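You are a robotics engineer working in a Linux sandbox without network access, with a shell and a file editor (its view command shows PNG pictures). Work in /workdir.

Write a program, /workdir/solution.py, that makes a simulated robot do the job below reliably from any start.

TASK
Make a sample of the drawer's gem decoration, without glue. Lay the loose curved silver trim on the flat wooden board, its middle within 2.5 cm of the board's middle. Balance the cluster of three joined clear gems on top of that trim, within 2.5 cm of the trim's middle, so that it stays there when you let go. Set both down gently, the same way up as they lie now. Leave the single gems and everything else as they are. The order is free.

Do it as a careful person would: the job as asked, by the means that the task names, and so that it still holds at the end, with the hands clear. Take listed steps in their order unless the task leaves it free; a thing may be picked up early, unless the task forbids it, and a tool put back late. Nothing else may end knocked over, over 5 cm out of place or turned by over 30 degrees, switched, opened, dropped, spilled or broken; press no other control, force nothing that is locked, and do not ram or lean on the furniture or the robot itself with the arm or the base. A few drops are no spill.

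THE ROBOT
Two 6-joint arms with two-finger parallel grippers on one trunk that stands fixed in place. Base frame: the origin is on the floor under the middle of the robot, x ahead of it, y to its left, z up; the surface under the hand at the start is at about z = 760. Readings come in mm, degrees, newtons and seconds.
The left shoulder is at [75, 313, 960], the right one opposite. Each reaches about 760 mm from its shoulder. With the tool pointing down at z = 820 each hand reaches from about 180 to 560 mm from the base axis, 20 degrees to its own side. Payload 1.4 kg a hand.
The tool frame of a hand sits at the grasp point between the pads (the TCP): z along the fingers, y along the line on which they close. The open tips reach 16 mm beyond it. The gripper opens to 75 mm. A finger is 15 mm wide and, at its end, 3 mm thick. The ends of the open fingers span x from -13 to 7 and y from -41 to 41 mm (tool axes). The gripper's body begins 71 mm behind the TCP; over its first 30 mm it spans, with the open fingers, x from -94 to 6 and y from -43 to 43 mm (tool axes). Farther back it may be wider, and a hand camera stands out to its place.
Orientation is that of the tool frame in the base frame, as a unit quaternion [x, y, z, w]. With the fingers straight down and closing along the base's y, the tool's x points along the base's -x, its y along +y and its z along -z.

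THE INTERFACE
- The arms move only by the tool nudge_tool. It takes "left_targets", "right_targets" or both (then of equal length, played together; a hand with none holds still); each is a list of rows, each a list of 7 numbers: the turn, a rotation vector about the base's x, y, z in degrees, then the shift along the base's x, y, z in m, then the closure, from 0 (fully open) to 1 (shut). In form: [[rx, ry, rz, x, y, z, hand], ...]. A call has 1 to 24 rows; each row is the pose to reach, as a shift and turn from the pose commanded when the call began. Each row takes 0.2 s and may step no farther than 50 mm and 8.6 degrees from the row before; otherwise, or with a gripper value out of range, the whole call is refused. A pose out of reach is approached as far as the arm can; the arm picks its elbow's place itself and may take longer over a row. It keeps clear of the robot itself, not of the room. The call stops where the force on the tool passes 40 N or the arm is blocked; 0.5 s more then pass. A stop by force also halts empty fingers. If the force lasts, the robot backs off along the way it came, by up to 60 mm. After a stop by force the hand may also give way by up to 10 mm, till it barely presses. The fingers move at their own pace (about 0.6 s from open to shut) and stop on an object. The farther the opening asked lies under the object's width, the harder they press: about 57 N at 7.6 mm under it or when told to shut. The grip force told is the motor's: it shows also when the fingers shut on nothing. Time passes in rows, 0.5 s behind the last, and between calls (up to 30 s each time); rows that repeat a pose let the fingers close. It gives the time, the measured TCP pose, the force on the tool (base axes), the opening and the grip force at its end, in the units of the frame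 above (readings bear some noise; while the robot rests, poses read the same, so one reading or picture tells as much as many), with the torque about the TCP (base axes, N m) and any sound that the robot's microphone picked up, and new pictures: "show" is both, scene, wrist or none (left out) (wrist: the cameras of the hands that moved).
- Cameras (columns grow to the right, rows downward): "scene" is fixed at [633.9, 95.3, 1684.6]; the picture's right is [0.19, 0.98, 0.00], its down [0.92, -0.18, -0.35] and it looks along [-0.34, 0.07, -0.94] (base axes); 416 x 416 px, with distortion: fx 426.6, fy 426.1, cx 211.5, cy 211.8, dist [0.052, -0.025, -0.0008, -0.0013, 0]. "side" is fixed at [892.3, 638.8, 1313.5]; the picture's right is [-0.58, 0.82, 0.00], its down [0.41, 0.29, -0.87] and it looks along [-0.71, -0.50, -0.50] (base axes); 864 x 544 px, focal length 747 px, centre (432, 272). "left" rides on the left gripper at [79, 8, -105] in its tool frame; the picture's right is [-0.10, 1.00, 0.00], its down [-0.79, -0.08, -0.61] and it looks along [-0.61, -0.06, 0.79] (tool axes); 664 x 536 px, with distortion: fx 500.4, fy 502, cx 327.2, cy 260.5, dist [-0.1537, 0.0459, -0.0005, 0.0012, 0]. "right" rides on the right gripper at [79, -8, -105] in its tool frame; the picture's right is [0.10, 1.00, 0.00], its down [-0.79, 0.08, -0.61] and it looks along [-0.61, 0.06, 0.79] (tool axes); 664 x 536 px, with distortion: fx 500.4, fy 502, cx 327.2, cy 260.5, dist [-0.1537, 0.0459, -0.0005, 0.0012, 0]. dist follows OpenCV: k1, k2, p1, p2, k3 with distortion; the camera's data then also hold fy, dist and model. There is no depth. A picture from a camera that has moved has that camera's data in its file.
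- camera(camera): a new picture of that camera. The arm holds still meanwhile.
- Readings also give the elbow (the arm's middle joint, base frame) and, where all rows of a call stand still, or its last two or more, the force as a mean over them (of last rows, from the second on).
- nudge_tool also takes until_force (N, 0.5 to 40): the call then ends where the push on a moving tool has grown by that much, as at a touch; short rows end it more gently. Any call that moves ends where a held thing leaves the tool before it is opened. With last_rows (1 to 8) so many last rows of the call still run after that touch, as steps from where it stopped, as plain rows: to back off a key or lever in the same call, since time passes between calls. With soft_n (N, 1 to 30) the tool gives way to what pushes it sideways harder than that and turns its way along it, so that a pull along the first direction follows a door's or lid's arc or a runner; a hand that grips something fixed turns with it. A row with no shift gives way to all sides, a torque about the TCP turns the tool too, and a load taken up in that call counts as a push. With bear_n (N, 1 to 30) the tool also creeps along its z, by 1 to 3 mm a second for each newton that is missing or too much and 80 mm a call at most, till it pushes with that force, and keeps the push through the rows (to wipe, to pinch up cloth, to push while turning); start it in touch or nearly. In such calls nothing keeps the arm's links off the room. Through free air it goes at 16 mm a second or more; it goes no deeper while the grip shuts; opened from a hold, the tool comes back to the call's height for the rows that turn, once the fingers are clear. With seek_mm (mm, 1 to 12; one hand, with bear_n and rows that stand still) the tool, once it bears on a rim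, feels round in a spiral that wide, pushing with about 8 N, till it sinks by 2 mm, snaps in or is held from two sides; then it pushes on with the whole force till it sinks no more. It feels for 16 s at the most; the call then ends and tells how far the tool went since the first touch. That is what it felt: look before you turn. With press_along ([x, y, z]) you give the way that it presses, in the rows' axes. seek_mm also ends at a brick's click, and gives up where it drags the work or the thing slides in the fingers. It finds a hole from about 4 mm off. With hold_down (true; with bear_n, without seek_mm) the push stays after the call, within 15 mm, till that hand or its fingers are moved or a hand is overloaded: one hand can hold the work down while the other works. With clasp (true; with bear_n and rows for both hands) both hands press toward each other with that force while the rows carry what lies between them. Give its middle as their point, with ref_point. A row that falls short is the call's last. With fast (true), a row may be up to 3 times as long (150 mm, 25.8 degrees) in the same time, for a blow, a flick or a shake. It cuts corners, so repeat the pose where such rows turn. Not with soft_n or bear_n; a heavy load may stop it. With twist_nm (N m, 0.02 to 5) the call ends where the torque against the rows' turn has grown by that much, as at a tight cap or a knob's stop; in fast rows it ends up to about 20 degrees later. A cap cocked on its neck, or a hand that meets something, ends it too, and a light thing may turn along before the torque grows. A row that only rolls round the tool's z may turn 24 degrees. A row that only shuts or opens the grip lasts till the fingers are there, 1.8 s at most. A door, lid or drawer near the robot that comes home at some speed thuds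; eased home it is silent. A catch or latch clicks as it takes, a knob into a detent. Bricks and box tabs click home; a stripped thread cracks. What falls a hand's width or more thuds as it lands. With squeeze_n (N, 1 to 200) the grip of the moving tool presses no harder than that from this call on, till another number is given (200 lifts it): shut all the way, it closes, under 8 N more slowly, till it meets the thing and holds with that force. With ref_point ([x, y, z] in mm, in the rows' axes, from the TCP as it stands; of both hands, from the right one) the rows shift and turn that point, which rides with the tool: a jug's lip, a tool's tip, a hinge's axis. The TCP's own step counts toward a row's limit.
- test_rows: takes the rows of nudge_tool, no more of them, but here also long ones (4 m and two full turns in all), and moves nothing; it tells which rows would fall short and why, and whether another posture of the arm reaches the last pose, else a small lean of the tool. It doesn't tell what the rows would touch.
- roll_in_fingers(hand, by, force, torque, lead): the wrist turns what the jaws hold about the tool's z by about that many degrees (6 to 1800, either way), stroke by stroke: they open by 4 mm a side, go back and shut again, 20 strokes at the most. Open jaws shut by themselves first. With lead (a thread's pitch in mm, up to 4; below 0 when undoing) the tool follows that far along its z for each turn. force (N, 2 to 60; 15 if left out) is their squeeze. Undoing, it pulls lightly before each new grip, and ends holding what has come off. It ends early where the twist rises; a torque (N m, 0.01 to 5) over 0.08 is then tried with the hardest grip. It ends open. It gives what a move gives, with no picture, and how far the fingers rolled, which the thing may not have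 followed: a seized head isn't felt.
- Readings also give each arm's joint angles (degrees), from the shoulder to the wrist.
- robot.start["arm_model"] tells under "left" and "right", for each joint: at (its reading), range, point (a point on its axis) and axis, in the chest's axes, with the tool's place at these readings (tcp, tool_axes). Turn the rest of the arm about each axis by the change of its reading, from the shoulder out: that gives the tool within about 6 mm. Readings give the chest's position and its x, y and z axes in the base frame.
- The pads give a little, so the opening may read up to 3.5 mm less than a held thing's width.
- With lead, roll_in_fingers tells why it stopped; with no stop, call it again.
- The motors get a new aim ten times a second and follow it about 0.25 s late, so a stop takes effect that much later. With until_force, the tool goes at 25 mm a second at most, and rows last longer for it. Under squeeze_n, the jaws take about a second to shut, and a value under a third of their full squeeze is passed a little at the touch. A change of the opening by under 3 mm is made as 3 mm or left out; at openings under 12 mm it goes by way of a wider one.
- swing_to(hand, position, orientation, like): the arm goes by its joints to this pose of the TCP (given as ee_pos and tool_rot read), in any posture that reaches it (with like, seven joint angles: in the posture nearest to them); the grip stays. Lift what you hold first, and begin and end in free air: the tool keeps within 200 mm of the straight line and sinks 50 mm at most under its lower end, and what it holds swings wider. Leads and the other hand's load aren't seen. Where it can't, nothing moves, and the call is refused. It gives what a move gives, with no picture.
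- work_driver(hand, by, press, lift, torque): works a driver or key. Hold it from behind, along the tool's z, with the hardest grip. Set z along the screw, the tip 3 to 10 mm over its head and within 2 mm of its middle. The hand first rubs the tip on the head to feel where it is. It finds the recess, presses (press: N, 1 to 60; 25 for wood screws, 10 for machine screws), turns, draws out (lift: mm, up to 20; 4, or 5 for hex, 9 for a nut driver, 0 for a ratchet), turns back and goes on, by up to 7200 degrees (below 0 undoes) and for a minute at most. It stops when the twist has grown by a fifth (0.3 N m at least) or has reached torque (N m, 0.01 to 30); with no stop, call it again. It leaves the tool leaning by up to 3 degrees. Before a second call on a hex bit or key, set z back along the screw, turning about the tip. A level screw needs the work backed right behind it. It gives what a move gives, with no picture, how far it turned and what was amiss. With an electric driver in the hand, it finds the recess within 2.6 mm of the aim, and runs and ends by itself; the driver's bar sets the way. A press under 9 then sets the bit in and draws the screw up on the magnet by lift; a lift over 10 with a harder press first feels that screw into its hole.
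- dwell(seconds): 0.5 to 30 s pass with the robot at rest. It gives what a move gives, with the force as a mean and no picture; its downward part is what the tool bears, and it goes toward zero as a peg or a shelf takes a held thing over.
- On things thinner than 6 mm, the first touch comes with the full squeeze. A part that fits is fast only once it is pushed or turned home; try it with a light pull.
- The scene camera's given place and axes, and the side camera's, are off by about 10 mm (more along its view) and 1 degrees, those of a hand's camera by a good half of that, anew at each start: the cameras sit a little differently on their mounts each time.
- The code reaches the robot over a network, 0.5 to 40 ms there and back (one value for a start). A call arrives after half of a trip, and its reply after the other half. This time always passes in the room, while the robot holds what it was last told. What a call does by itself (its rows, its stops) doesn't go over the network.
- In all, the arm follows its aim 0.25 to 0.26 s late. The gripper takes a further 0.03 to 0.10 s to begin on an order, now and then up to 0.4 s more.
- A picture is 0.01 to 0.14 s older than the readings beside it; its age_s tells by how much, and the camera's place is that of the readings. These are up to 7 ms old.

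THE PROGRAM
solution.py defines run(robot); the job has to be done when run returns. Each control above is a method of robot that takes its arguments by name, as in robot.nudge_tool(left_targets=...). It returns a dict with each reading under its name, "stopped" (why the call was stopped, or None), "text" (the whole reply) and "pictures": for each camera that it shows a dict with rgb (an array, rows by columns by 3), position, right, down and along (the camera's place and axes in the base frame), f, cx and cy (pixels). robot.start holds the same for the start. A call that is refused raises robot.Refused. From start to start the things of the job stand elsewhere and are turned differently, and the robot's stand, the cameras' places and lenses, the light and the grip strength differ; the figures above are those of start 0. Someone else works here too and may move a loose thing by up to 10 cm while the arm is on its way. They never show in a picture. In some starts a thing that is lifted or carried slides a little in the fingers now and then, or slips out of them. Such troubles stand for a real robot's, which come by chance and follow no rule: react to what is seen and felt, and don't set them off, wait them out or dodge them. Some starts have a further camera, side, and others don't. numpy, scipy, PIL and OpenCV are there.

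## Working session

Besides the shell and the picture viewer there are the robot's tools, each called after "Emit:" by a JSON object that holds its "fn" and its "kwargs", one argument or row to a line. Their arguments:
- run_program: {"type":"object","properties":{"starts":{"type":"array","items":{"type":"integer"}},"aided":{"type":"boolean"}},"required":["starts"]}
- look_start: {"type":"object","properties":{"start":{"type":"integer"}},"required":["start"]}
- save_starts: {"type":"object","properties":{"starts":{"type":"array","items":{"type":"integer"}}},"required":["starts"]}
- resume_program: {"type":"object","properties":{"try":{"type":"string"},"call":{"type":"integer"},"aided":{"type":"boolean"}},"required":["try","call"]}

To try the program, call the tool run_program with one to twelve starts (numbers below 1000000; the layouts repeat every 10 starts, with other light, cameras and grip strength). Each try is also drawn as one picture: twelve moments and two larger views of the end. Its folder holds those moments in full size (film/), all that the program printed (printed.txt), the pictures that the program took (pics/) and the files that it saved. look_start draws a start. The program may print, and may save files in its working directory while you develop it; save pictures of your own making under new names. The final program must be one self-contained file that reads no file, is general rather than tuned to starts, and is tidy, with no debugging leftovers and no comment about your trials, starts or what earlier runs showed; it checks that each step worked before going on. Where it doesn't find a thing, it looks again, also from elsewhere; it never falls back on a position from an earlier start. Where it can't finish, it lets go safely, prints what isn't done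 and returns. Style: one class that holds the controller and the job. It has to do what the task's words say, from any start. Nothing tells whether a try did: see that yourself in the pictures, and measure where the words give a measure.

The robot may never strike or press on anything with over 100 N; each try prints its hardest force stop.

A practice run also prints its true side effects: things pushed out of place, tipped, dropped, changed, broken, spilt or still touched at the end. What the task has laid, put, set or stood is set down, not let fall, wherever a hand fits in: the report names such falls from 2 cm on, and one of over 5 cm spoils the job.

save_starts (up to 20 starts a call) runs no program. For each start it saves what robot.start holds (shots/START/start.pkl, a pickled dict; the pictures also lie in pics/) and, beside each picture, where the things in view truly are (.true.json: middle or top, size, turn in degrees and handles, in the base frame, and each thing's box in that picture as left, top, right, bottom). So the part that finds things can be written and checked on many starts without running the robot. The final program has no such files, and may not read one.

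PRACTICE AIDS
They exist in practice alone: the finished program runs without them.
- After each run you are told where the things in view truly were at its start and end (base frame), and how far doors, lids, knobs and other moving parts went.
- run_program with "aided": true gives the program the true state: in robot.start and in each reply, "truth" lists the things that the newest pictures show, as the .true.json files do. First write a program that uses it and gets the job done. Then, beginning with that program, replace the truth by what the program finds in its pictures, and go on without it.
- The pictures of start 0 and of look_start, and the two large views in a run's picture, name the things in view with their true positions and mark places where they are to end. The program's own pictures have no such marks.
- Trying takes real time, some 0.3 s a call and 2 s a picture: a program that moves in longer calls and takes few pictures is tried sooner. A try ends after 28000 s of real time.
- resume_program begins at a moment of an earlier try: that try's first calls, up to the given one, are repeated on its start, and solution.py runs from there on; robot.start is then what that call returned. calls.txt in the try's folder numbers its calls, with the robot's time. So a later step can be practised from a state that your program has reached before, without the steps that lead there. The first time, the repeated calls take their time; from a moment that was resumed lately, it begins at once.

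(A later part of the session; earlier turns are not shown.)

View /tmp/s.png

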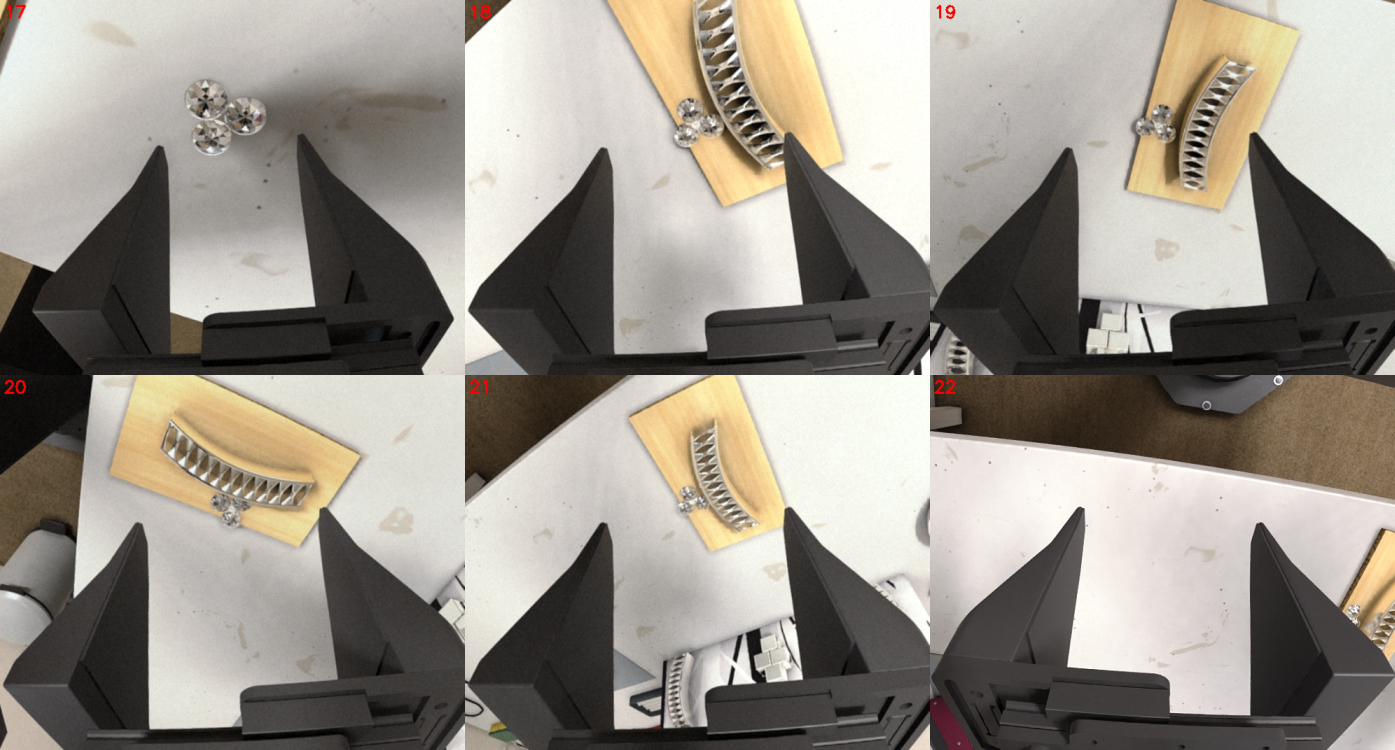

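```bash
cd /workdir && wc -l dev/sol.py && sed -n 1,330p dev/sol.py
```

```text
1004 dev/sol.py
"""Lay the silver trim on the wooden board and balance the gem cluster on top of it.

Units are mm and degrees. A pose is (x, y, yaw) on the table. A stance is the true
(x, y, z, heading, lean, roll) of the point where the fingers pinch. The hand cameras find the
things, and the same looks tell a Kalman filter how far each hand is from where its motors read.
"""
from functools import cache
from itertools import cycle
from types import SimpleNamespace

import cv2
import numpy as np
from scipy.spatial.transform import Rotation

TABLE = 760.0
BOARD_HALF = np.array([100.0, 55.0])
TRIM_HALF = np.array([65.0, 13.4])
TRIM_RADIUS = 144.5
TRIM_MIDDLE = np.array([0.0, 7.0])      # middle of its outline, from the middle of its arc
HOLE_PITCH = 10.77
GEM_CENTRES = 11.9 * np.exp(1j * np.radians([90, 210, 330]))
GEM_RADIUS = 10.0

JOINTS = [0, 1, 3, 4, 5, 6]
DOWN = np.diag([-1.0, 1.0, -1.0])
OPEN = 75.0
PINCH = np.array([1.0, 0.0, 14.0])
TIP_MARKS = np.array([[6.7, -39.15, 13.5], [6.7, 39.15, 13.5]])
FINGER_PARTS = (
    [[7.5, 0, 14.5], [7.5, 4, 14.5], [-4, 0, 16], [-4, 4, 16], [8, 11, -12], [8, 0, -12], [-30, 0, -12], [-30, 8, -12]],
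    [[8, 11, -12], [8, 0, -12], [-30, 0, -12], [-30, 8, -12], [9, 3, -50], [9, 30, -50], [-62, 3, -48], [-62, 26, -48],
     [9, 30, -66], [-80, 3, -60]],
)
HAND_CORNERS = np.array([[-94, -45, -71], [-94, 45, -71], [100, -30, -105], [100, 30, -105]])
LINK_WEIGHTS = np.triu(np.tile([0.0, 14, 10, 4, 4, 10], (6, 1)))
FREE_X = 612.0                          # the drawer and the glue gun stand beyond this
TRAVEL_Z = 830.0
OUTLOOKS = [np.array([280 + 2 * lean, y, 965, heading, lean, 0.0])
            for ys in ((-130, 130, 10), (260, -20, -240)) for lean, heading in ((0, 0), (-12, 0), (5, 30), (5, -30), (18, 0)) for y in ys]
WORK_MIDDLE = np.array([410.0, 30, 0])
TOLERANCE = 22.0                        # from middle to middle, with room for the error of measuring

# Errors of an arm: joint offsets, joint sag, base tilt, base shift, camera turn, camera shift, joint play.
ERROR_MEAN = np.r_[0, .13, .44, .64, 0, 0, 0, .04, -.02, .56, .87, 0, 0, -1.1, 0, 5, 0, -2.7, [0] * 12]
ERROR_SPREAD = np.r_[.3, .15, .3, 2, 1.8, 2.4, .01, .02, .04, .15, .2, .3, .25, .2, .3, 8, 3.5, 1.5, .45, .45, .55, 4.5, 4.5, 9,
                     .13, .06, .05, .07, .05, .06]


def turn(vector):
    vector = np.asarray(vector, float)
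    return Rotation.from_rotvec(vector.reshape(-1, 3), degrees=True).as_matrix().reshape(vector.shape + (3,))


def apply(matrix, vector):
    return np.einsum("...ij,...j->...i", matrix, vector)


def back(matrix):
    return np.swapaxes(matrix, -1, -2)


def wrap(angle, period=360):
    return (angle + period / 2) % period - period / 2


def stack(*columns):
    return np.stack(np.broadcast_arrays(*columns), -1)


def place(pose, points):
    """Points given in the frame of a pose, in the frame that the pose itself is given in."""
    pose, points = np.asarray(pose, float), np.asarray(points, float)
    cos, sin = np.cos(np.radians(pose[..., 2])), np.sin(np.radians(pose[..., 2]))
    x, y = points[..., 0], points[..., 1]
    return stack(pose[..., 0] + cos * x - sin * y, pose[..., 1] + sin * x + cos * y)


def lifted(points, third):
    return stack(points[..., 0], points[..., 1], third)


def compose(pose, inner):
    return lifted(place(pose, inner), np.asarray(pose)[..., 2] + np.asarray(inner)[..., 2])


def invert(pose):
    return lifted(place((0, 0, -pose[2]), -pose[:2]), -pose[2])


def raised(stance, by):
    return stance + [0, 0, by, 0, 0, 0]


def tool_pose(stances):
    angles = (stances[..., 3:] * [1, -1, 1]).reshape(-1, 3)
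    rot = Rotation.from_euler("ZYX", angles, degrees=True).as_matrix().reshape(stances.shape[:-1] + (3, 3)) @ DOWN
    return stances[..., :3] - rot @ PINCH, rot


def picture_axes(picture):
    return Rotation.from_matrix(np.array([picture["right"], picture["down"], picture["along"]]).T).as_matrix()


def forward(arm, angles):
    """Place and axes of the tool, and a point and the axis of each joint."""
    steps = turn((angles - arm.at)[..., None] * arm.axes)
    rot, shift, points, axes = np.broadcast_to(np.eye(3), angles.shape[:-1] + (3, 3)), 0.0, [], []
    for joint in range(6):
        points.append(rot @ arm.points[joint] + shift)
        axes.append(rot @ arm.axes[joint])
        rot = rot @ steps[..., joint, :, :]
        shift = points[-1] - rot @ arm.points[joint]
    return rot @ arm.tcp + shift, rot @ arm.tool, np.stack(points, -2), np.stack(axes, -2)


def inverse(arm, pos, rot, angles=None):
    """Joint angles for tool poses, and by how much they miss them."""
    if angles is None:
        ahead = pos - arm.points[0]
        angles = stack(np.degrees(np.arctan2(ahead[..., 1], ahead[..., 0])) * arm.axes[0, 2], 30, 85, 55, 90, 0)
    for _ in range(16):
        got_pos, got_rot, points, axes = forward(arm, angles)
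        miss = np.concatenate([pos - got_pos, 100 * np.cross(back(got_rot), back(rot)).sum(-2)], -1)
        effect = np.concatenate([np.cross(axes, got_pos[..., None, :] - points), 200 * axes], -1)
        step = np.degrees(np.linalg.solve(effect @ back(effect) + 30 * np.eye(6), effect @ miss[..., None])[..., 0])
        step /= np.maximum(1, abs(step).max(-1, keepdims=True) / 25)
        angles = np.clip(angles + step, arm.limits[0] + 4, arm.limits[1] - 4)
    return angles, np.linalg.norm(miss, axis=-1) + np.linalg.norm(got_rot - rot, axis=(-1, -2))


def true_tool(arm, errors, angles, pos, rot):
    """Where the tool truly is when it reads these angles and this pose."""
    read_pos, read_rot, points, axes = forward(arm, angles)
    centres = (points + np.concatenate([points[..., 1:, :], read_pos[..., None, :]], -2)) / 2
    levers = centres[..., None, :, :] - points[..., :, None, :]
    moments = np.einsum("...jmk,jm,...jk->...j", np.cross(levers, [0, 0, -1e-3]), LINK_WEIGHTS, axes)
    bent_pos, bent_rot, _, _ = forward(arm, angles + errors[..., :6] + errors[..., 6:12] * moments + errors[..., 24:])
    tilt = turn(errors[..., 12:15])
    pos = apply(tilt, pos + bent_pos - read_pos - arm.points[0]) + arm.points[0] + errors[..., 15:18]
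    return pos, tilt @ bent_rot @ back(read_rot) @ rot


def mount(arm, errors):
    return arm.camera_pos + errors[..., 21:24] @ arm.camera_rot.T, turn(errors[..., 18:21]) @ arm.camera_rot


def true_camera(view, errors):
    pos, rot = true_tool(view.arm, errors, *view.reading)
    camera_pos, camera_rot = mount(view.arm, errors)
    return pos + apply(rot, camera_pos), rot @ camera_rot


def to_pixels(view, rays):
    x, y = np.clip(np.moveaxis(rays[..., :2] / np.maximum(rays[..., 2:], 1), -1, 0), -1.2, 1.2)
    k1, k2, p1, p2, k3 = view.dist
    rr = x * x + y * y
    gain = 1 + rr * (k1 + rr * (k2 + rr * k3))
    bent = stack(x * gain + 2 * p1 * x * y + p2 * (rr + 2 * x * x), y * gain + p1 * (rr + 2 * y * y) + 2 * p2 * x * y)
    return bent * view.focal + view.centre


def rectify(view, pose, z, points):
    """Colours of a grid of points on a level plane, and where the hand leaves them in sight."""
    pixels = to_pixels(view, ((lifted(place(pose, points), z) - view.pos) @ view.rot).astype(np.float32)).astype(np.float32)
    return [cv2.remap(image, pixels, None, cv2.INTER_LINEAR).astype(np.float32) for image in (view.rgb, view.clear)]


def grid(cells, size):
    return size * stack(*np.meshgrid(*(np.arange(-n, n + 1) for n in cells)))


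def blur(image, sigma):
    return cv2.GaussianBlur(image, (0, 0), sigma)


def soft(depth, width=1.0):
    return 0.5 + 0.5 * np.tanh(depth / width)


def ridge(offset):
    return np.exp(-0.5 * (offset / 1.3) ** 2)


def contrast(plus, minus):
    return plus - minus * plus.sum() / minus.sum()


def board_depth(points):
    return (BOARD_HALF - abs(points)).min(-1)


def trim_depth(points):
    return (TRIM_HALF - abs(points - points[..., :1] ** 2 / (2 * TRIM_RADIUS) * [0, 1])).min(-1)


def on_arc(along):
    return np.array([along, along ** 2 / (2 * TRIM_RADIUS), np.degrees(along / TRIM_RADIUS)])


def nearest_gem(points):
    spokes = (points @ [1, 1j])[..., None] - GEM_CENTRES
    return np.take_along_axis(spokes, abs(spokes).argmin(-1)[..., None], -1)[..., 0]


def cluster_depth(points):
    return GEM_RADIUS - abs(nearest_gem(points))


def wood_features(rgb, clear, size):
    """Whether each place is yellower than the table, which holds in an overexposed picture too."""
    green, yellow = rgb[..., 1], rgb[..., 1] - rgb[..., 2]
    bright = (clear > 0) & (green >= 0.6 * np.percentile(green[clear > 0], 90))
    return [2 * soft(yellow - np.clip(np.percentile(yellow[bright], 30), -10, 18) - 20, 10)]


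def texture_features(rgb, clear, size):
    """How busy each place is, which way its edges run, and whether it is lighter than its surround."""
    grey = np.log(rgb.mean(2) + 20)
    dy, dx = np.gradient(blur(grey, 0.6 / size), size)
    xx, xy, yy = (blur(product, 0.8 / size) for product in (dx * dx, dx * dy, dy * dy))
    scale = xx + yy + max(6 * float(np.percentile((xx + yy)[clear > 0], 30)), 1.5e-4)
    box = (2 * round(8 / size) + 1,) * 2
    light = grey - cv2.blur(grey * clear, box) / (cv2.blur(clear, box) + 1e-6)
    return [(xx + yy) / scale, (xx - yy) / scale, 2 * xy / scale, light / np.hypot(light, 0.1)]


def board_pattern(points, spin):
    depth = board_depth(points)
    return [contrast(soft(depth, 3) * soft(25 - depth, 3), soft(-depth, 3) * soft(depth + 20, 3))]


def trim_pattern(points, spin):
    """Two rails and two end bars with a row of pointed holes between them."""
    depth, along = trim_depth(points), points[..., 0]
    across, phase = points[..., 1] - along ** 2 / (2 * TRIM_RADIUS), along % HOLE_PITCH - HOLE_PITCH / 2
    beyond = abs(along) - TRIM_HALF[0]
    holes = soft(3 * (1 - (across / 10.8) ** 2) - abs(phase), 0.7) * soft(depth)
    rails = ridge(abs(across) - TRIM_HALF[1]) * soft(depth + 4) * np.exp(2j * np.arctan(along / TRIM_RADIUS))
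    bars = soft(11 - abs(across)) * (0.5 * soft(1 - beyond) + ridge(beyond + 0.5) - 0.7 * soft(5 - abs(beyond - 7)))
    slants = 0.7j * np.sin(2 * np.pi * phase / HOLE_PITCH) * np.tanh(across / 3) * soft(depth - 2)
    edges = (bars + slants - rails) * spin
    busy = contrast(soft(depth + 0.7), soft(depth + 12) * soft(-3 - depth))
    return [0.5 * busy, edges.real, edges.imag, 0.3 * contrast(soft(depth), holes)]


def cluster_pattern(points, spin):
    """Three faceted discs with light rims."""
    spoke = nearest_gem(points)
    depth = GEM_RADIUS - abs(spoke)
    edges = ridge(depth + 0.6) * np.exp(2j * np.angle(spoke)) * spin
    busy = contrast(soft(depth + 1), soft(depth + 10) * soft(-3.5 - depth))
    return [0.6 * busy, edges.real, edges.imag, 0.4 * contrast(soft(depth + 3) * soft(1 - depth, 0.6), soft(depth - 1.3, 0.6))]


# face: height of what is seen; coarse and fine: mm a cell and degrees a step; grasps: poses of the hand
# on the thing; grip: height of the fingertips; span: its width in the fingers; seat: its place on its base.
THINGS = {
    "board": SimpleNamespace(
        state=slice(60, 63), thick=9, face=9, half=BOARD_HALF, period=180, depth=board_depth, bases=[],
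        features=wood_features, pattern=board_pattern, coarse=(5, 6), fine=(2, 1), slack=(6, 6), sure=0.6, credit=0.4,
        noise=3.5, first_sight=0.68),
    "trim": SimpleNamespace(
        state=slice(63, 66), thick=24, face=23, half=TRIM_HALF + [0, 14], period=360, depth=trim_depth, bases=["board"],
        features=texture_features, pattern=trim_pattern, coarse=(2.6, 8), fine=(0.6, 1), slack=(14, 5), sure=0.5, credit=0.05,
        noise=0.4, first_sight=0.8,
        grasps=np.array([on_arc(x) + [0, 0, flip] for x in (-52, -36, -18, 0, 18, 36, 52) for flip in (0, 180)]),
        leans={0: 0, 5: 0, 10: 0.1, 15: 0.3, 20: 0.8, 25: 1.6, 30: 2.7, 35: 7, 40: 14},
        grip=8, span=27, opening=66, squeeze=25, seat=(0, -6)),
    "cluster": SimpleNamespace(
        state=slice(66, 69), thick=6, face=2.5, half=np.array([21, 21]), period=120, depth=cluster_depth,
        bases=["board", "trim"], features=texture_features, pattern=cluster_pattern, coarse=(2, 15), fine=(0.5, 2),
        slack=(5, 5), sure=0.46, credit=0, noise=0.4, first_sight=0.95,
        grasps=np.array([compose((0, 0, yaw), (0, 3.5, flip)) for yaw in (0, 120, 240) for flip in (0, 180)]),
        leans={0: 0, 5: 4}, grip=0, span=36, opening=56, squeeze=20, seat=(0, 1)),
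}


@cache
def template(name, size, yaw, any_yaw):
    thing = THINGS[name]
    half = np.full(2, np.hypot(*thing.half)) if any_yaw else thing.half * [1, 1.1]
    points = place((0, 0, -yaw), grid(np.round((half + 14) / size).astype(int), size))
    layers = np.dstack(thing.pattern(points, np.exp(2j * np.radians(yaw)))).astype(np.float32)
    layers /= (layers ** 2).sum()
    weights = ((layers ** 2).sum(2) * (thing.depth(points) > -3)).astype(np.float32)
    return layers, weights / weights.sum()


def match(view, name, pose, floor, slack, any_yaw=False):
    """The best fit of a thing near a pose: its quality, the share in sight and its gain over no fit."""
    thing = THINGS[name]
    size, step = thing.coarse if any_yaw else thing.fine
    shifts = np.round(np.divide(slack, size)).astype(int)
    cells = shifts + np.array(template(name, size, 0, any_yaw)[1].shape[::-1]) // 2
    finer = 2 if any_yaw else 1
    rgb, clear = rectify(view, pose, floor + thing.face, grid(cells * finer, size / finer))
    best = SimpleNamespace(pose=pose, floor=floor, quality=0.0, share=0.0, gain=-1.0)
    if clear.sum() < 100:
        return best
    features = (np.dstack(thing.features(rgb, clear, size / finer)) * clear[..., None]).astype(np.float32)
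    if any_yaw:
        features, clear = blur(features, 0.8)[::2, ::2].copy(), clear[::2, ::2].copy()
    for yaw in range(0, thing.period, step) if any_yaw else range(-8, 9, step):
        layers, weights = template(name, size, yaw, any_yaw)
        score, share = cv2.matchTemplate(features, layers, cv2.TM_CCORR), cv2.matchTemplate(clear, weights, cv2.TM_CCORR)
        _, gain, _, cell = cv2.minMaxLoc(score - 0.33 * share)
        if gain > best.gain:
            share = max(share[cell[::-1]], 0.1)
            best = SimpleNamespace(pose=compose(pose, np.r_[(cell - shifts) * size, yaw]), floor=floor,
                                   quality=score[cell[::-1]] / share, share=share, gain=gain)
    return best


def covered_place(view, pose, floor):
    """How far along the trim something on top hides its pattern; None if it shows all along."""
    size, window = 0.6, 36
    points = grid((108, 50), size)
    rgb, clear = rectify(view, pose, floor + THINGS["trim"].face, points)
    if not clear[(trim_depth(points) > 0) & (abs(points[..., 0]) < 50)].all():
        return None
    seen, expected = np.array(texture_features(rgb, clear, size)[1:3]), np.array(trim_pattern(points, 1)[1:3])
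    shown, along = (np.convolve(values, np.ones(window) / window, "valid")
                    for values in ((seen * expected).sum((0, 1)) / (expected ** 2).sum((0, 1)), points[0, :, 0]))
    beside = np.minimum(np.maximum.accumulate(shown), np.maximum.accumulate(shown[::-1])[::-1])
    hidden = (beside - shown > 0.3) & (shown < 0.4 * beside)
    return along[hidden].mean() if hidden.any() else None


def board_marks(view, pose):
    """Two marks on each board edge, if several show: where on the board, facing which way, and where seen."""
```

```bash
cd /workdir && sed -n 330,680p dev/sol.py
```

```text
    """Two marks on each board edge, if several show: where on the board, facing which way, and where seen."""
    marks = []
    for quarter in range(4):
        across, along = np.roll(BOARD_HALF, quarter)
        side = (0, 0, 90 * quarter)
        points = stack(across + np.arange(-9, 9, 0.2), along * np.linspace(-0.9, 0.9, 125)[:, None])
        rgb, clear = rectify(view, compose(pose, side), TABLE + THINGS["board"].face, points)
        shown = clear.reshape(25, -1).all(1)
        if shown.sum() < 8:
            continue
        rgb, points = (values.reshape(25, 5, *values.shape[1:]).mean(1)[shown] for values in (rgb, points))
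        change, points = np.linalg.norm(rgb[:, 6:] - rgb[:, :-6], axis=-1), points[:, 3:-3]
        peaks = (change >= np.roll(change, -1, 1)) & (change >= 0.4 * change.max(1, keepdims=True))
        first = peaks.argmax(1)[:, None]
        weights = np.maximum(change - 0.7 * np.take_along_axis(change, first, 1), 0) + 1e-9
        weights *= abs(np.arange(change.shape[1]) - first) < 6
        x, y = ((weights[..., None] * points).sum(1) / weights.sum(1, keepdims=True)).T
        a, b = np.triu_indices(len(x), 4)
        misses = abs(x[a, None] + ((x[b] - x[a]) / (y[b] - y[a]))[:, None] * (y - y[a, None]) - x)
        straight = misses[np.minimum(misses, 0.6).sum(1).argmin()] < 0.6
        if straight.sum() >= max(8, 0.6 * len(x)):
            line = np.polyfit(y[straight], x[straight], 1)
            marks += [[place(side, (across, end)), place(side, (1, 0)), place(compose(pose, side), (np.polyval(line, end), end))]
                      for end in y[straight][[0, -1]]]
    return marks if len(marks) > 2 else []


def pose_marks(name, pose):
    """Marks that fix a thing's place and turn, but say nothing of its size."""
    end = 0.4 * THINGS[name].half[0]
    return [[point, normal, place(pose, point)] for point, normal in (((0, 0), (1, 0)), ((-end, 0), (0, 1)), ((end, 0), (0, 1)))]


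def fingertip_pixels(pictures, expected):
    """The tips of the open fingers, which stay dark while the background changes."""
    grey = np.max([blur(rgb.mean(2), 0.8) for rgb in pictures], 0)
    tips = []
    for left, top in expected.astype(int) - 80:
        window = cv2.resize(grey[top:top + 160, left:left + 160], None, fx=4, fy=4, interpolation=cv2.INTER_CUBIC)
        dark = window < (np.percentile(window[520:], 10) + np.median(window[:160])) / 2
        labels = cv2.connectedComponents(dark.astype(np.uint8))[1]
        rows, columns = np.nonzero(labels == np.bincount(labels[-1][dark[-1]], minlength=1).argmax())
        tips.append([left + (columns[rows < rows.min() + 10].mean() - 1.5) / 4, top - 0.5 + rows.min() / 4])
    return np.array(tips)


class GemSample:
    """The controller of both arms, and the job."""

    def __init__(self, robot):
        self.robot = robot
        self.reply = robot.start
        self.arms = [self.make_arm("left", 1, slice(0, 30)), self.make_arm("right", -1, slice(30, 60))]
        self.arm = None
        self.held = None
        self.floors = {}
        self.unsure = set()
        self.outlooks = cycle(OUTLOOKS)
        self.state = np.r_[ERROR_MEAN, ERROR_MEAN, np.zeros(9)]
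        self.covariance = np.diag(np.r_[ERROR_SPREAD, ERROR_SPREAD, np.ones(9)] ** 2)

    def make_arm(self, side, sign, state):
        model, picture = self.reply["arm_model"][side], self.reply["pictures"][side]
        chest, origin = np.array(self.reply["chest axes"]).T, np.array(self.reply["chest position"])
        axes = np.array(model["axis"])[JOINTS] @ chest.T
        angles, pos, rot = self.reading(side)
        return SimpleNamespace(
            side=side, state=state, at=np.array(model["at"])[JOINTS], limits=np.array(model["range"])[JOINTS].T,
            points=np.array(model["point"])[JOINTS] @ chest.T + origin, axes=axes / np.linalg.norm(axes, axis=1)[:, None],
            tcp=chest @ model["tcp"] + origin, tool=Rotation.from_matrix(chest @ np.array(model["tool_axes"]).T).as_matrix(),
            camera_pos=rot.T @ (picture["position"] - pos), camera_rot=rot.T @ picture_axes(picture),
            ready=np.array([280, 130 * sign, 965, 0, 0, 0.0]), park=np.array([230, 420 * sign, 965, 0, 0, 0.0]),
            opening=OPEN, pictures=[picture["rgb"]], range=310, calibrated=False, parked=False)

    # What is believed.

    def reading(self, side):
        return (np.array(self.reply[side + "_joint angles"])[JOINTS], np.array(self.reply[side + "_ee_pos"]),
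                Rotation.from_quat(self.reply[side + "_tool_rot"]).as_matrix())

    def width(self):
        return self.reply[self.arm.side + "_width"]

    def stance(self):
        pos, rot = true_tool(self.arm, self.state[self.arm.state], *self.reading(self.arm.side))
        return np.r_[pos + rot @ PINCH, Rotation.from_matrix(rot @ DOWN).as_euler("ZYX", degrees=True) * [1, -1, 1]]

    def pose(self, name):
        return self.state[THINGS[name].state].copy()

    def top(self, name):
        return self.floors[name] + THINGS[name].thick

    def depth(self, name, points):
        """How far points lie inside a thing's outline; below zero outside."""
        return THINGS[name].depth(place(invert(self.pose(name)), points))

    def lies_on(self, name, base):
        return base in self.floors and self.floors.get(name) == self.top(base)

    def floor_under(self, name, pose):
        return max([TABLE] + [self.top(base) for base in THINGS[name].bases
                              if base in self.floors and self.depth(base, pose) > 0])

    def believe(self, name, pose, floor):
        """Start afresh with a thing, which has been moved or seen for the first time."""
        span = THINGS[name].state
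        self.state[span], self.floors[name] = pose, floor
        self.covariance[span, :] = self.covariance[:, span] = 0
        self.covariance[span, span] = np.diag([50.0, 50, 20]) ** 2

    def lost(self, name):
        self.unsure.add(name)
        return RuntimeError(f"the {name} is not where it was seen")

    def fuse(self, residuals):
        """An iterated Kalman step on residuals of unit noise; it tells whether they were plausible."""
        state = self.state
        for _ in range(3):
            values = residuals(np.vstack([state, state + 1e-3 * np.eye(len(state))])).reshape(len(state) + 1, -1)
            slope = (values[1:] - values[0]).T / 1e-3
            spread = slope @ self.covariance @ slope.T + np.eye(len(slope))
            surprise = slope @ (state - self.state) - values[0]
            gain = np.linalg.solve(spread, slope @ self.covariance).T
            state = self.state + gain @ surprise
        plausible = surprise @ np.linalg.solve(spread, surprise) < 20 + 3 * len(slope)
        if plausible:
            self.state, self.covariance = state, self.covariance - gain @ spread @ gain.T
        return plausible

    def loosen(self, travel):
        """The play in the joints is forgotten as they move."""
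        play = np.arange(len(self.state))[self.arm.state][24:]
        kept = np.ones(len(self.state))
        kept[play] = np.exp(-travel / 20)
        self.state, self.covariance = self.state * kept, self.covariance * np.outer(kept, kept)
        self.covariance[play, play] += (1 - kept[play] ** 2) * ERROR_SPREAD[24:] ** 2

    # Moving.

    def readings_for(self, arm, stances):
        """The tool poses that the arm has to read in these stances, with its joint angles and their miss."""
        pos, rot = tool_pose(stances)
        angles, _ = inverse(arm, pos, rot)
        got_pos, got_rot = true_tool(arm, self.state[arm.state], angles, pos, rot)
        pos, rot = 2 * pos - got_pos, rot @ back(got_rot) @ rot
        return pos, rot, *inverse(arm, pos, rot, angles)

    def send(self, rows, hold=1, show=False, **options):
        side = self.arm.side
        rows = [[*map(float, row), 1 - self.arm.opening / OPEN] for row in [*rows] + [rows[-1]] * hold]
        before = self.reading(side)[0]
        self.reply = self.robot.nudge_tool(**{side + "_targets": rows}, show="wrist" if show else "none", **options)
        self.loosen(np.linalg.norm(self.reading(side)[0] - before))
        if self.reply["stopped"]:
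            raise RuntimeError(self.reply["stopped"])

    def path(self, start, goal, shares):
        """Stances between two others, on an arc about the arm's base."""
        base = self.arm.points[0, :2]
        spokes = (np.array([start[:2], goal[:2]]) - base) @ [1, 1j]
        bearings = np.angle(spokes, deg=True)
        ends = stack(abs(spokes), bearings, *np.array([start[2:], goal[2:]]).T)
        ends[:, 3] = wrap(ends[:, 3] - bearings)
        radius, bearing, z, twist, lean, roll = (ends[0] + shares[:, None] * (ends[1] - ends[0])).T
        return stack(*place(stack(*base, bearing), stack(radius, 0)).T, z, bearing + twist, lean, roll)

    def glide(self, goal):
        """One eased move from the present stance; brisk ones leave the arm swinging."""
        while True:
            start = self.stance()
            pos, _, angles, _ = self.readings_for(self.arm, self.path(start, goal, np.linspace(0, 1, 9)))
            pace = 14 if self.held else 22
            count = 8 * max(np.linalg.norm(np.diff(pos, axis=0), axis=1).max() / pace,
                            (abs(np.diff(angles, axis=0)) @ [1, 0, 0, 0, 1, 1]).max() / 5,
                            abs(angles[-1] - angles[0]).max() / 32)
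            count = int(np.ceil(count)) + 2
            calls = -(-count // 23)
            shares = np.linspace(0, 1, -(-count // calls) + 1)
            pos, rot, _, _ = self.readings_for(self.arm, self.path(start, goal, shares ** 2 * (3 - 2 * shares) / calls))
            self.send(np.c_[Rotation.from_matrix(rot[1:] @ rot[0].T).as_rotvec(degrees=True), (pos[1:] - pos[0]) / 1000])
            if calls == 1:
                return

    def move(self, goal, within=(25, 25)):
        """Glide, and correct until the hand is that near (sideways, in height) to the stance."""
        for _ in range(5):
            self.glide(goal)
            off = self.stance() - goal
            if np.hypot(*off[:2]) < within[0] and abs(off[2]) < within[1]:
                return
        if np.hypot(*off[:2]) > within[0] + 4 or abs(off[2]) > within[1] + 10:
            raise RuntimeError("the hand does not get to where it is sent")

    def rise(self, z):
        for _ in range(4):
            now = self.stance()
            if now[2] > z - 4:
                return
            self.glide(raised(now, z - now[2]))

    def touch_down(self, goal, clearance=7):
        """Sink in short steps till the hand no longer follows them, then ease off."""
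        self.move(raised(goal, clearance), (2, 4))
        heights = [self.stance()[2]]
        while len(heights) < 22 + clearance / 2.5:
            if heights[-1] > goal[2] + 3.5:
                self.glide(raised(goal, heights[-1] - goal[2] - 2.5))
            else:
                self.send([[0, 0, 0, 0, 0, -0.0025]])
            heights.append(self.stance()[2])
            if heights[-1] < goal[2] - 8:
                raise RuntimeError("there is nothing to touch where it was seen")
            stalls = 3 if heights[-1] < goal[2] + 2 else 6
            if len(heights) > stalls and np.ptp(heights[-stalls - 1:]) < 0.4 * stalls:
                self.send([[0, 0, 0, 0, 0, 0.0025 * stalls - 0.004]])
                return
        raise RuntimeError("the hand does not come to rest")

    def unload(self):
        """Lift the command till the hand just follows; fingers that open under load drag things along."""
        lowest = self.stance()[2]
        for _ in range(4):
            if self.stance()[2] < lowest + 0.45:
                self.send([[0, 0, 0, 0, 0, 0.003]])

    def set_fingers(self, opening, **options):
        self.arm.opening = min(opening, OPEN)
        self.send(np.zeros((1, 6)), hold=5, **options)

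    def use(self, arm):
        """Put the other arm out of the way and bring this one over the table."""
        if arm is self.arm:
            return
        for other in self.arms:
            if other is not arm and not other.parked:
                self.arm = other
                self.rise(TRAVEL_Z)
                self.move(other.park)
                other.parked = True
        self.arm, arm.parked = arm, False
        self.move(arm.ready)

    # Seeing.

    def look(self):
        """A picture from the hand, once it has come to rest."""
        self.send(np.zeros((1, 6)), hold=3, show=True)
        arm, picture = self.arm, self.reply["pictures"][self.arm.side]
        view = SimpleNamespace(
            arm=arm, rgb=picture["rgb"].astype(np.float32), reading=self.reading(arm.side),
            focal=np.array([picture["f"], picture.get("fy", picture["f"])], np.float32),
            centre=np.array([picture["cx"], picture["cy"]], np.float32), dist=np.float32(picture.get("dist", [0] * 5)))
        if not arm.calibrated:
            arm.pictures.append(picture["rgb"])
            if len(arm.pictures) == 2:
                self.learn_mount(view, noise=4)
        view.clear = np.ones(view.rgb.shape[:2], np.uint8)
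        view.clear[420:] = 0
        camera_pos, camera_rot = mount(arm, self.state[arm.state])
        for part in FINGER_PARTS:
            for side in (-1, 1):
                self.hide(view, (np.add(part, [0, self.width() / 2, 0]) * [1, side, 1] - camera_pos) @ camera_rot)
        view.clear = cv2.erode(view.clear, np.ones((9, 9)), borderValue=0)
        view.pos, view.rot = true_camera(view, self.state[arm.state])
        return view

    @staticmethod
    def hide(view, rays):
        cv2.fillConvexPoly(view.clear, cv2.convexHull(to_pixels(view, rays).astype(np.int32)), 0)

    def learn_mount(self, view, noise):
        def pixels(states):
            pos, rot = mount(view.arm, states[..., view.arm.state])
            return to_pixels(view, (TIP_MARKS - pos[..., None, :]) @ rot)

        tips = fingertip_pixels(view.arm.pictures, pixels(0 * self.state))
        return self.fuse(lambda states: (pixels(states) - tips) / noise)

    def learn_marks(self, view, name, floor, marks, noise):
        """Refine the arm's errors and a thing's pose; it tells whether the marks lay as believed."""
        thing = THINGS[name]
        z = floor + thing.face
        points, normals, seen = np.swapaxes(np.array(marks, float), 0, 1)
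        rays = (lifted(seen, z) - view.pos) @ view.rot

        def residuals(states):
            pos, rot = true_camera(view, states[:, view.arm.state])
            ways, poses = rays @ back(rot), states[:, None, thing.state]
            hits = pos[:, None, :2] + ways[..., :2] * (z - pos[:, None, 2:]) / ways[..., 2:]
            return ((hits - place(poses, points)) * place(poses * [0, 0, 1], normals)).sum(-1) / noise

        if self.fuse(residuals):
            view.pos, view.rot = true_camera(view, self.state[view.arm.state])
            return True
        worst_edge = abs(residuals(self.state[None])).argmax() // 2 * 2
        return len(marks) == 8 and self.learn_marks(view, name, floor, marks[:worst_edge] + marks[worst_edge + 2:], noise)

    def learn_from(self, view, name, fit):
        """Take in a fit; where it contradicts the belief, the thing has been moved."""
        turned = wrap(fit.pose[2] - self.pose(name)[2], THINGS[name].period)
        pose = lifted(fit.pose, self.pose(name)[2] + turned)
        noise = np.linalg.norm(lifted(pose, fit.floor) - view.pos) / 1200
        marks = board_marks(view, pose) if name == "board" and view.arm.calibrated else []
        if not marks:
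            marks = pose_marks(name, pose)
            noise = (THINGS[name].noise + 2 * noise if view.arm.calibrated else 8) / fit.share
        alike = self.floors.get(name) == fit.floor and abs(turned) < 30
        if not (alike and self.learn_marks(view, name, fit.floor, marks, noise)):
            self.believe(name, pose, fit.floor)
            if fit.share > 0.97 or name == "board":
                self.learn_marks(view, name, fit.floor, marks, noise)

    def fit_in_place(self, view, name):
        """The fit where the thing is believed to lie; it is favoured the more, the less of it is in sight."""
        fit = match(view, name, self.pose(name), self.floors[name], (5.5, 7))
        fit.gain *= 1.02 + 0.6 * (1 - fit.share)
        fit.quality += THINGS[name].credit * (1 - fit.share)
        return fit

    def fits_elsewhere(self, view, name):
        """The best fit round about where the thing lay, or on the whole table, for each height it may lie at."""
        thing, floor = THINGS[name], self.floors.get(name, TABLE)
        around, slack = (self.pose(name) * [1, 1, 0], (130, 130)) if name in self.floors else (WORK_MIDDLE, (220, 320))
        rough = match(view, name, around, floor, slack, any_yaw=True).pose
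        for level in {TABLE, *(self.top(base) for base in thing.bases if base in self.floors)}:
            farther = (view.pos[2] - level - thing.face) / (view.pos[2] - floor - thing.face)
            pose = lifted(view.pos[:2] + (rough[:2] - view.pos[:2]) * farther, rough[2])
            if self.floor_under(name, pose) == level:
                yield match(view, name, pose, level, thing.slack)

    def locate(self, view, name, share=0.5, anywhere=True):
        """Look for a thing of which at least this share is in sight; it tells whether it was seen."""
        if name == "cluster" and self.locate_on_trim(view):
            return True
        fits = [self.fit_in_place(view, name)] if name in self.floors else []
        if anywhere:
            fits += self.fits_elsewhere(view, name)
        fits = [fit for fit in fits if fit.quality > THINGS[name].sure and fit.share > share]
        if fits:
            self.learn_from(view, name, max(fits, key=lambda fit: fit.gain))
        return bool(fits)

    def locate_on_trim(self, view):
        """The clear cluster hardly stands out against the trim, but it hides a stretch of the trim's pattern."""
        near = "trim" in self.floors and self.depth("trim", self.pose("cluster")) > -40
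        along = covered_place(view, self.pose("trim"), self.floors["trim"]) if near else None
        if along is not None:
            rough = lifted(place(self.pose("trim"), on_arc(along)), self.pose("cluster")[2])
            self.believe("cluster", match(view, "cluster", rough, self.top("trim"), (5, 5)).pose, self.top("trim"))
        return along is not None
```

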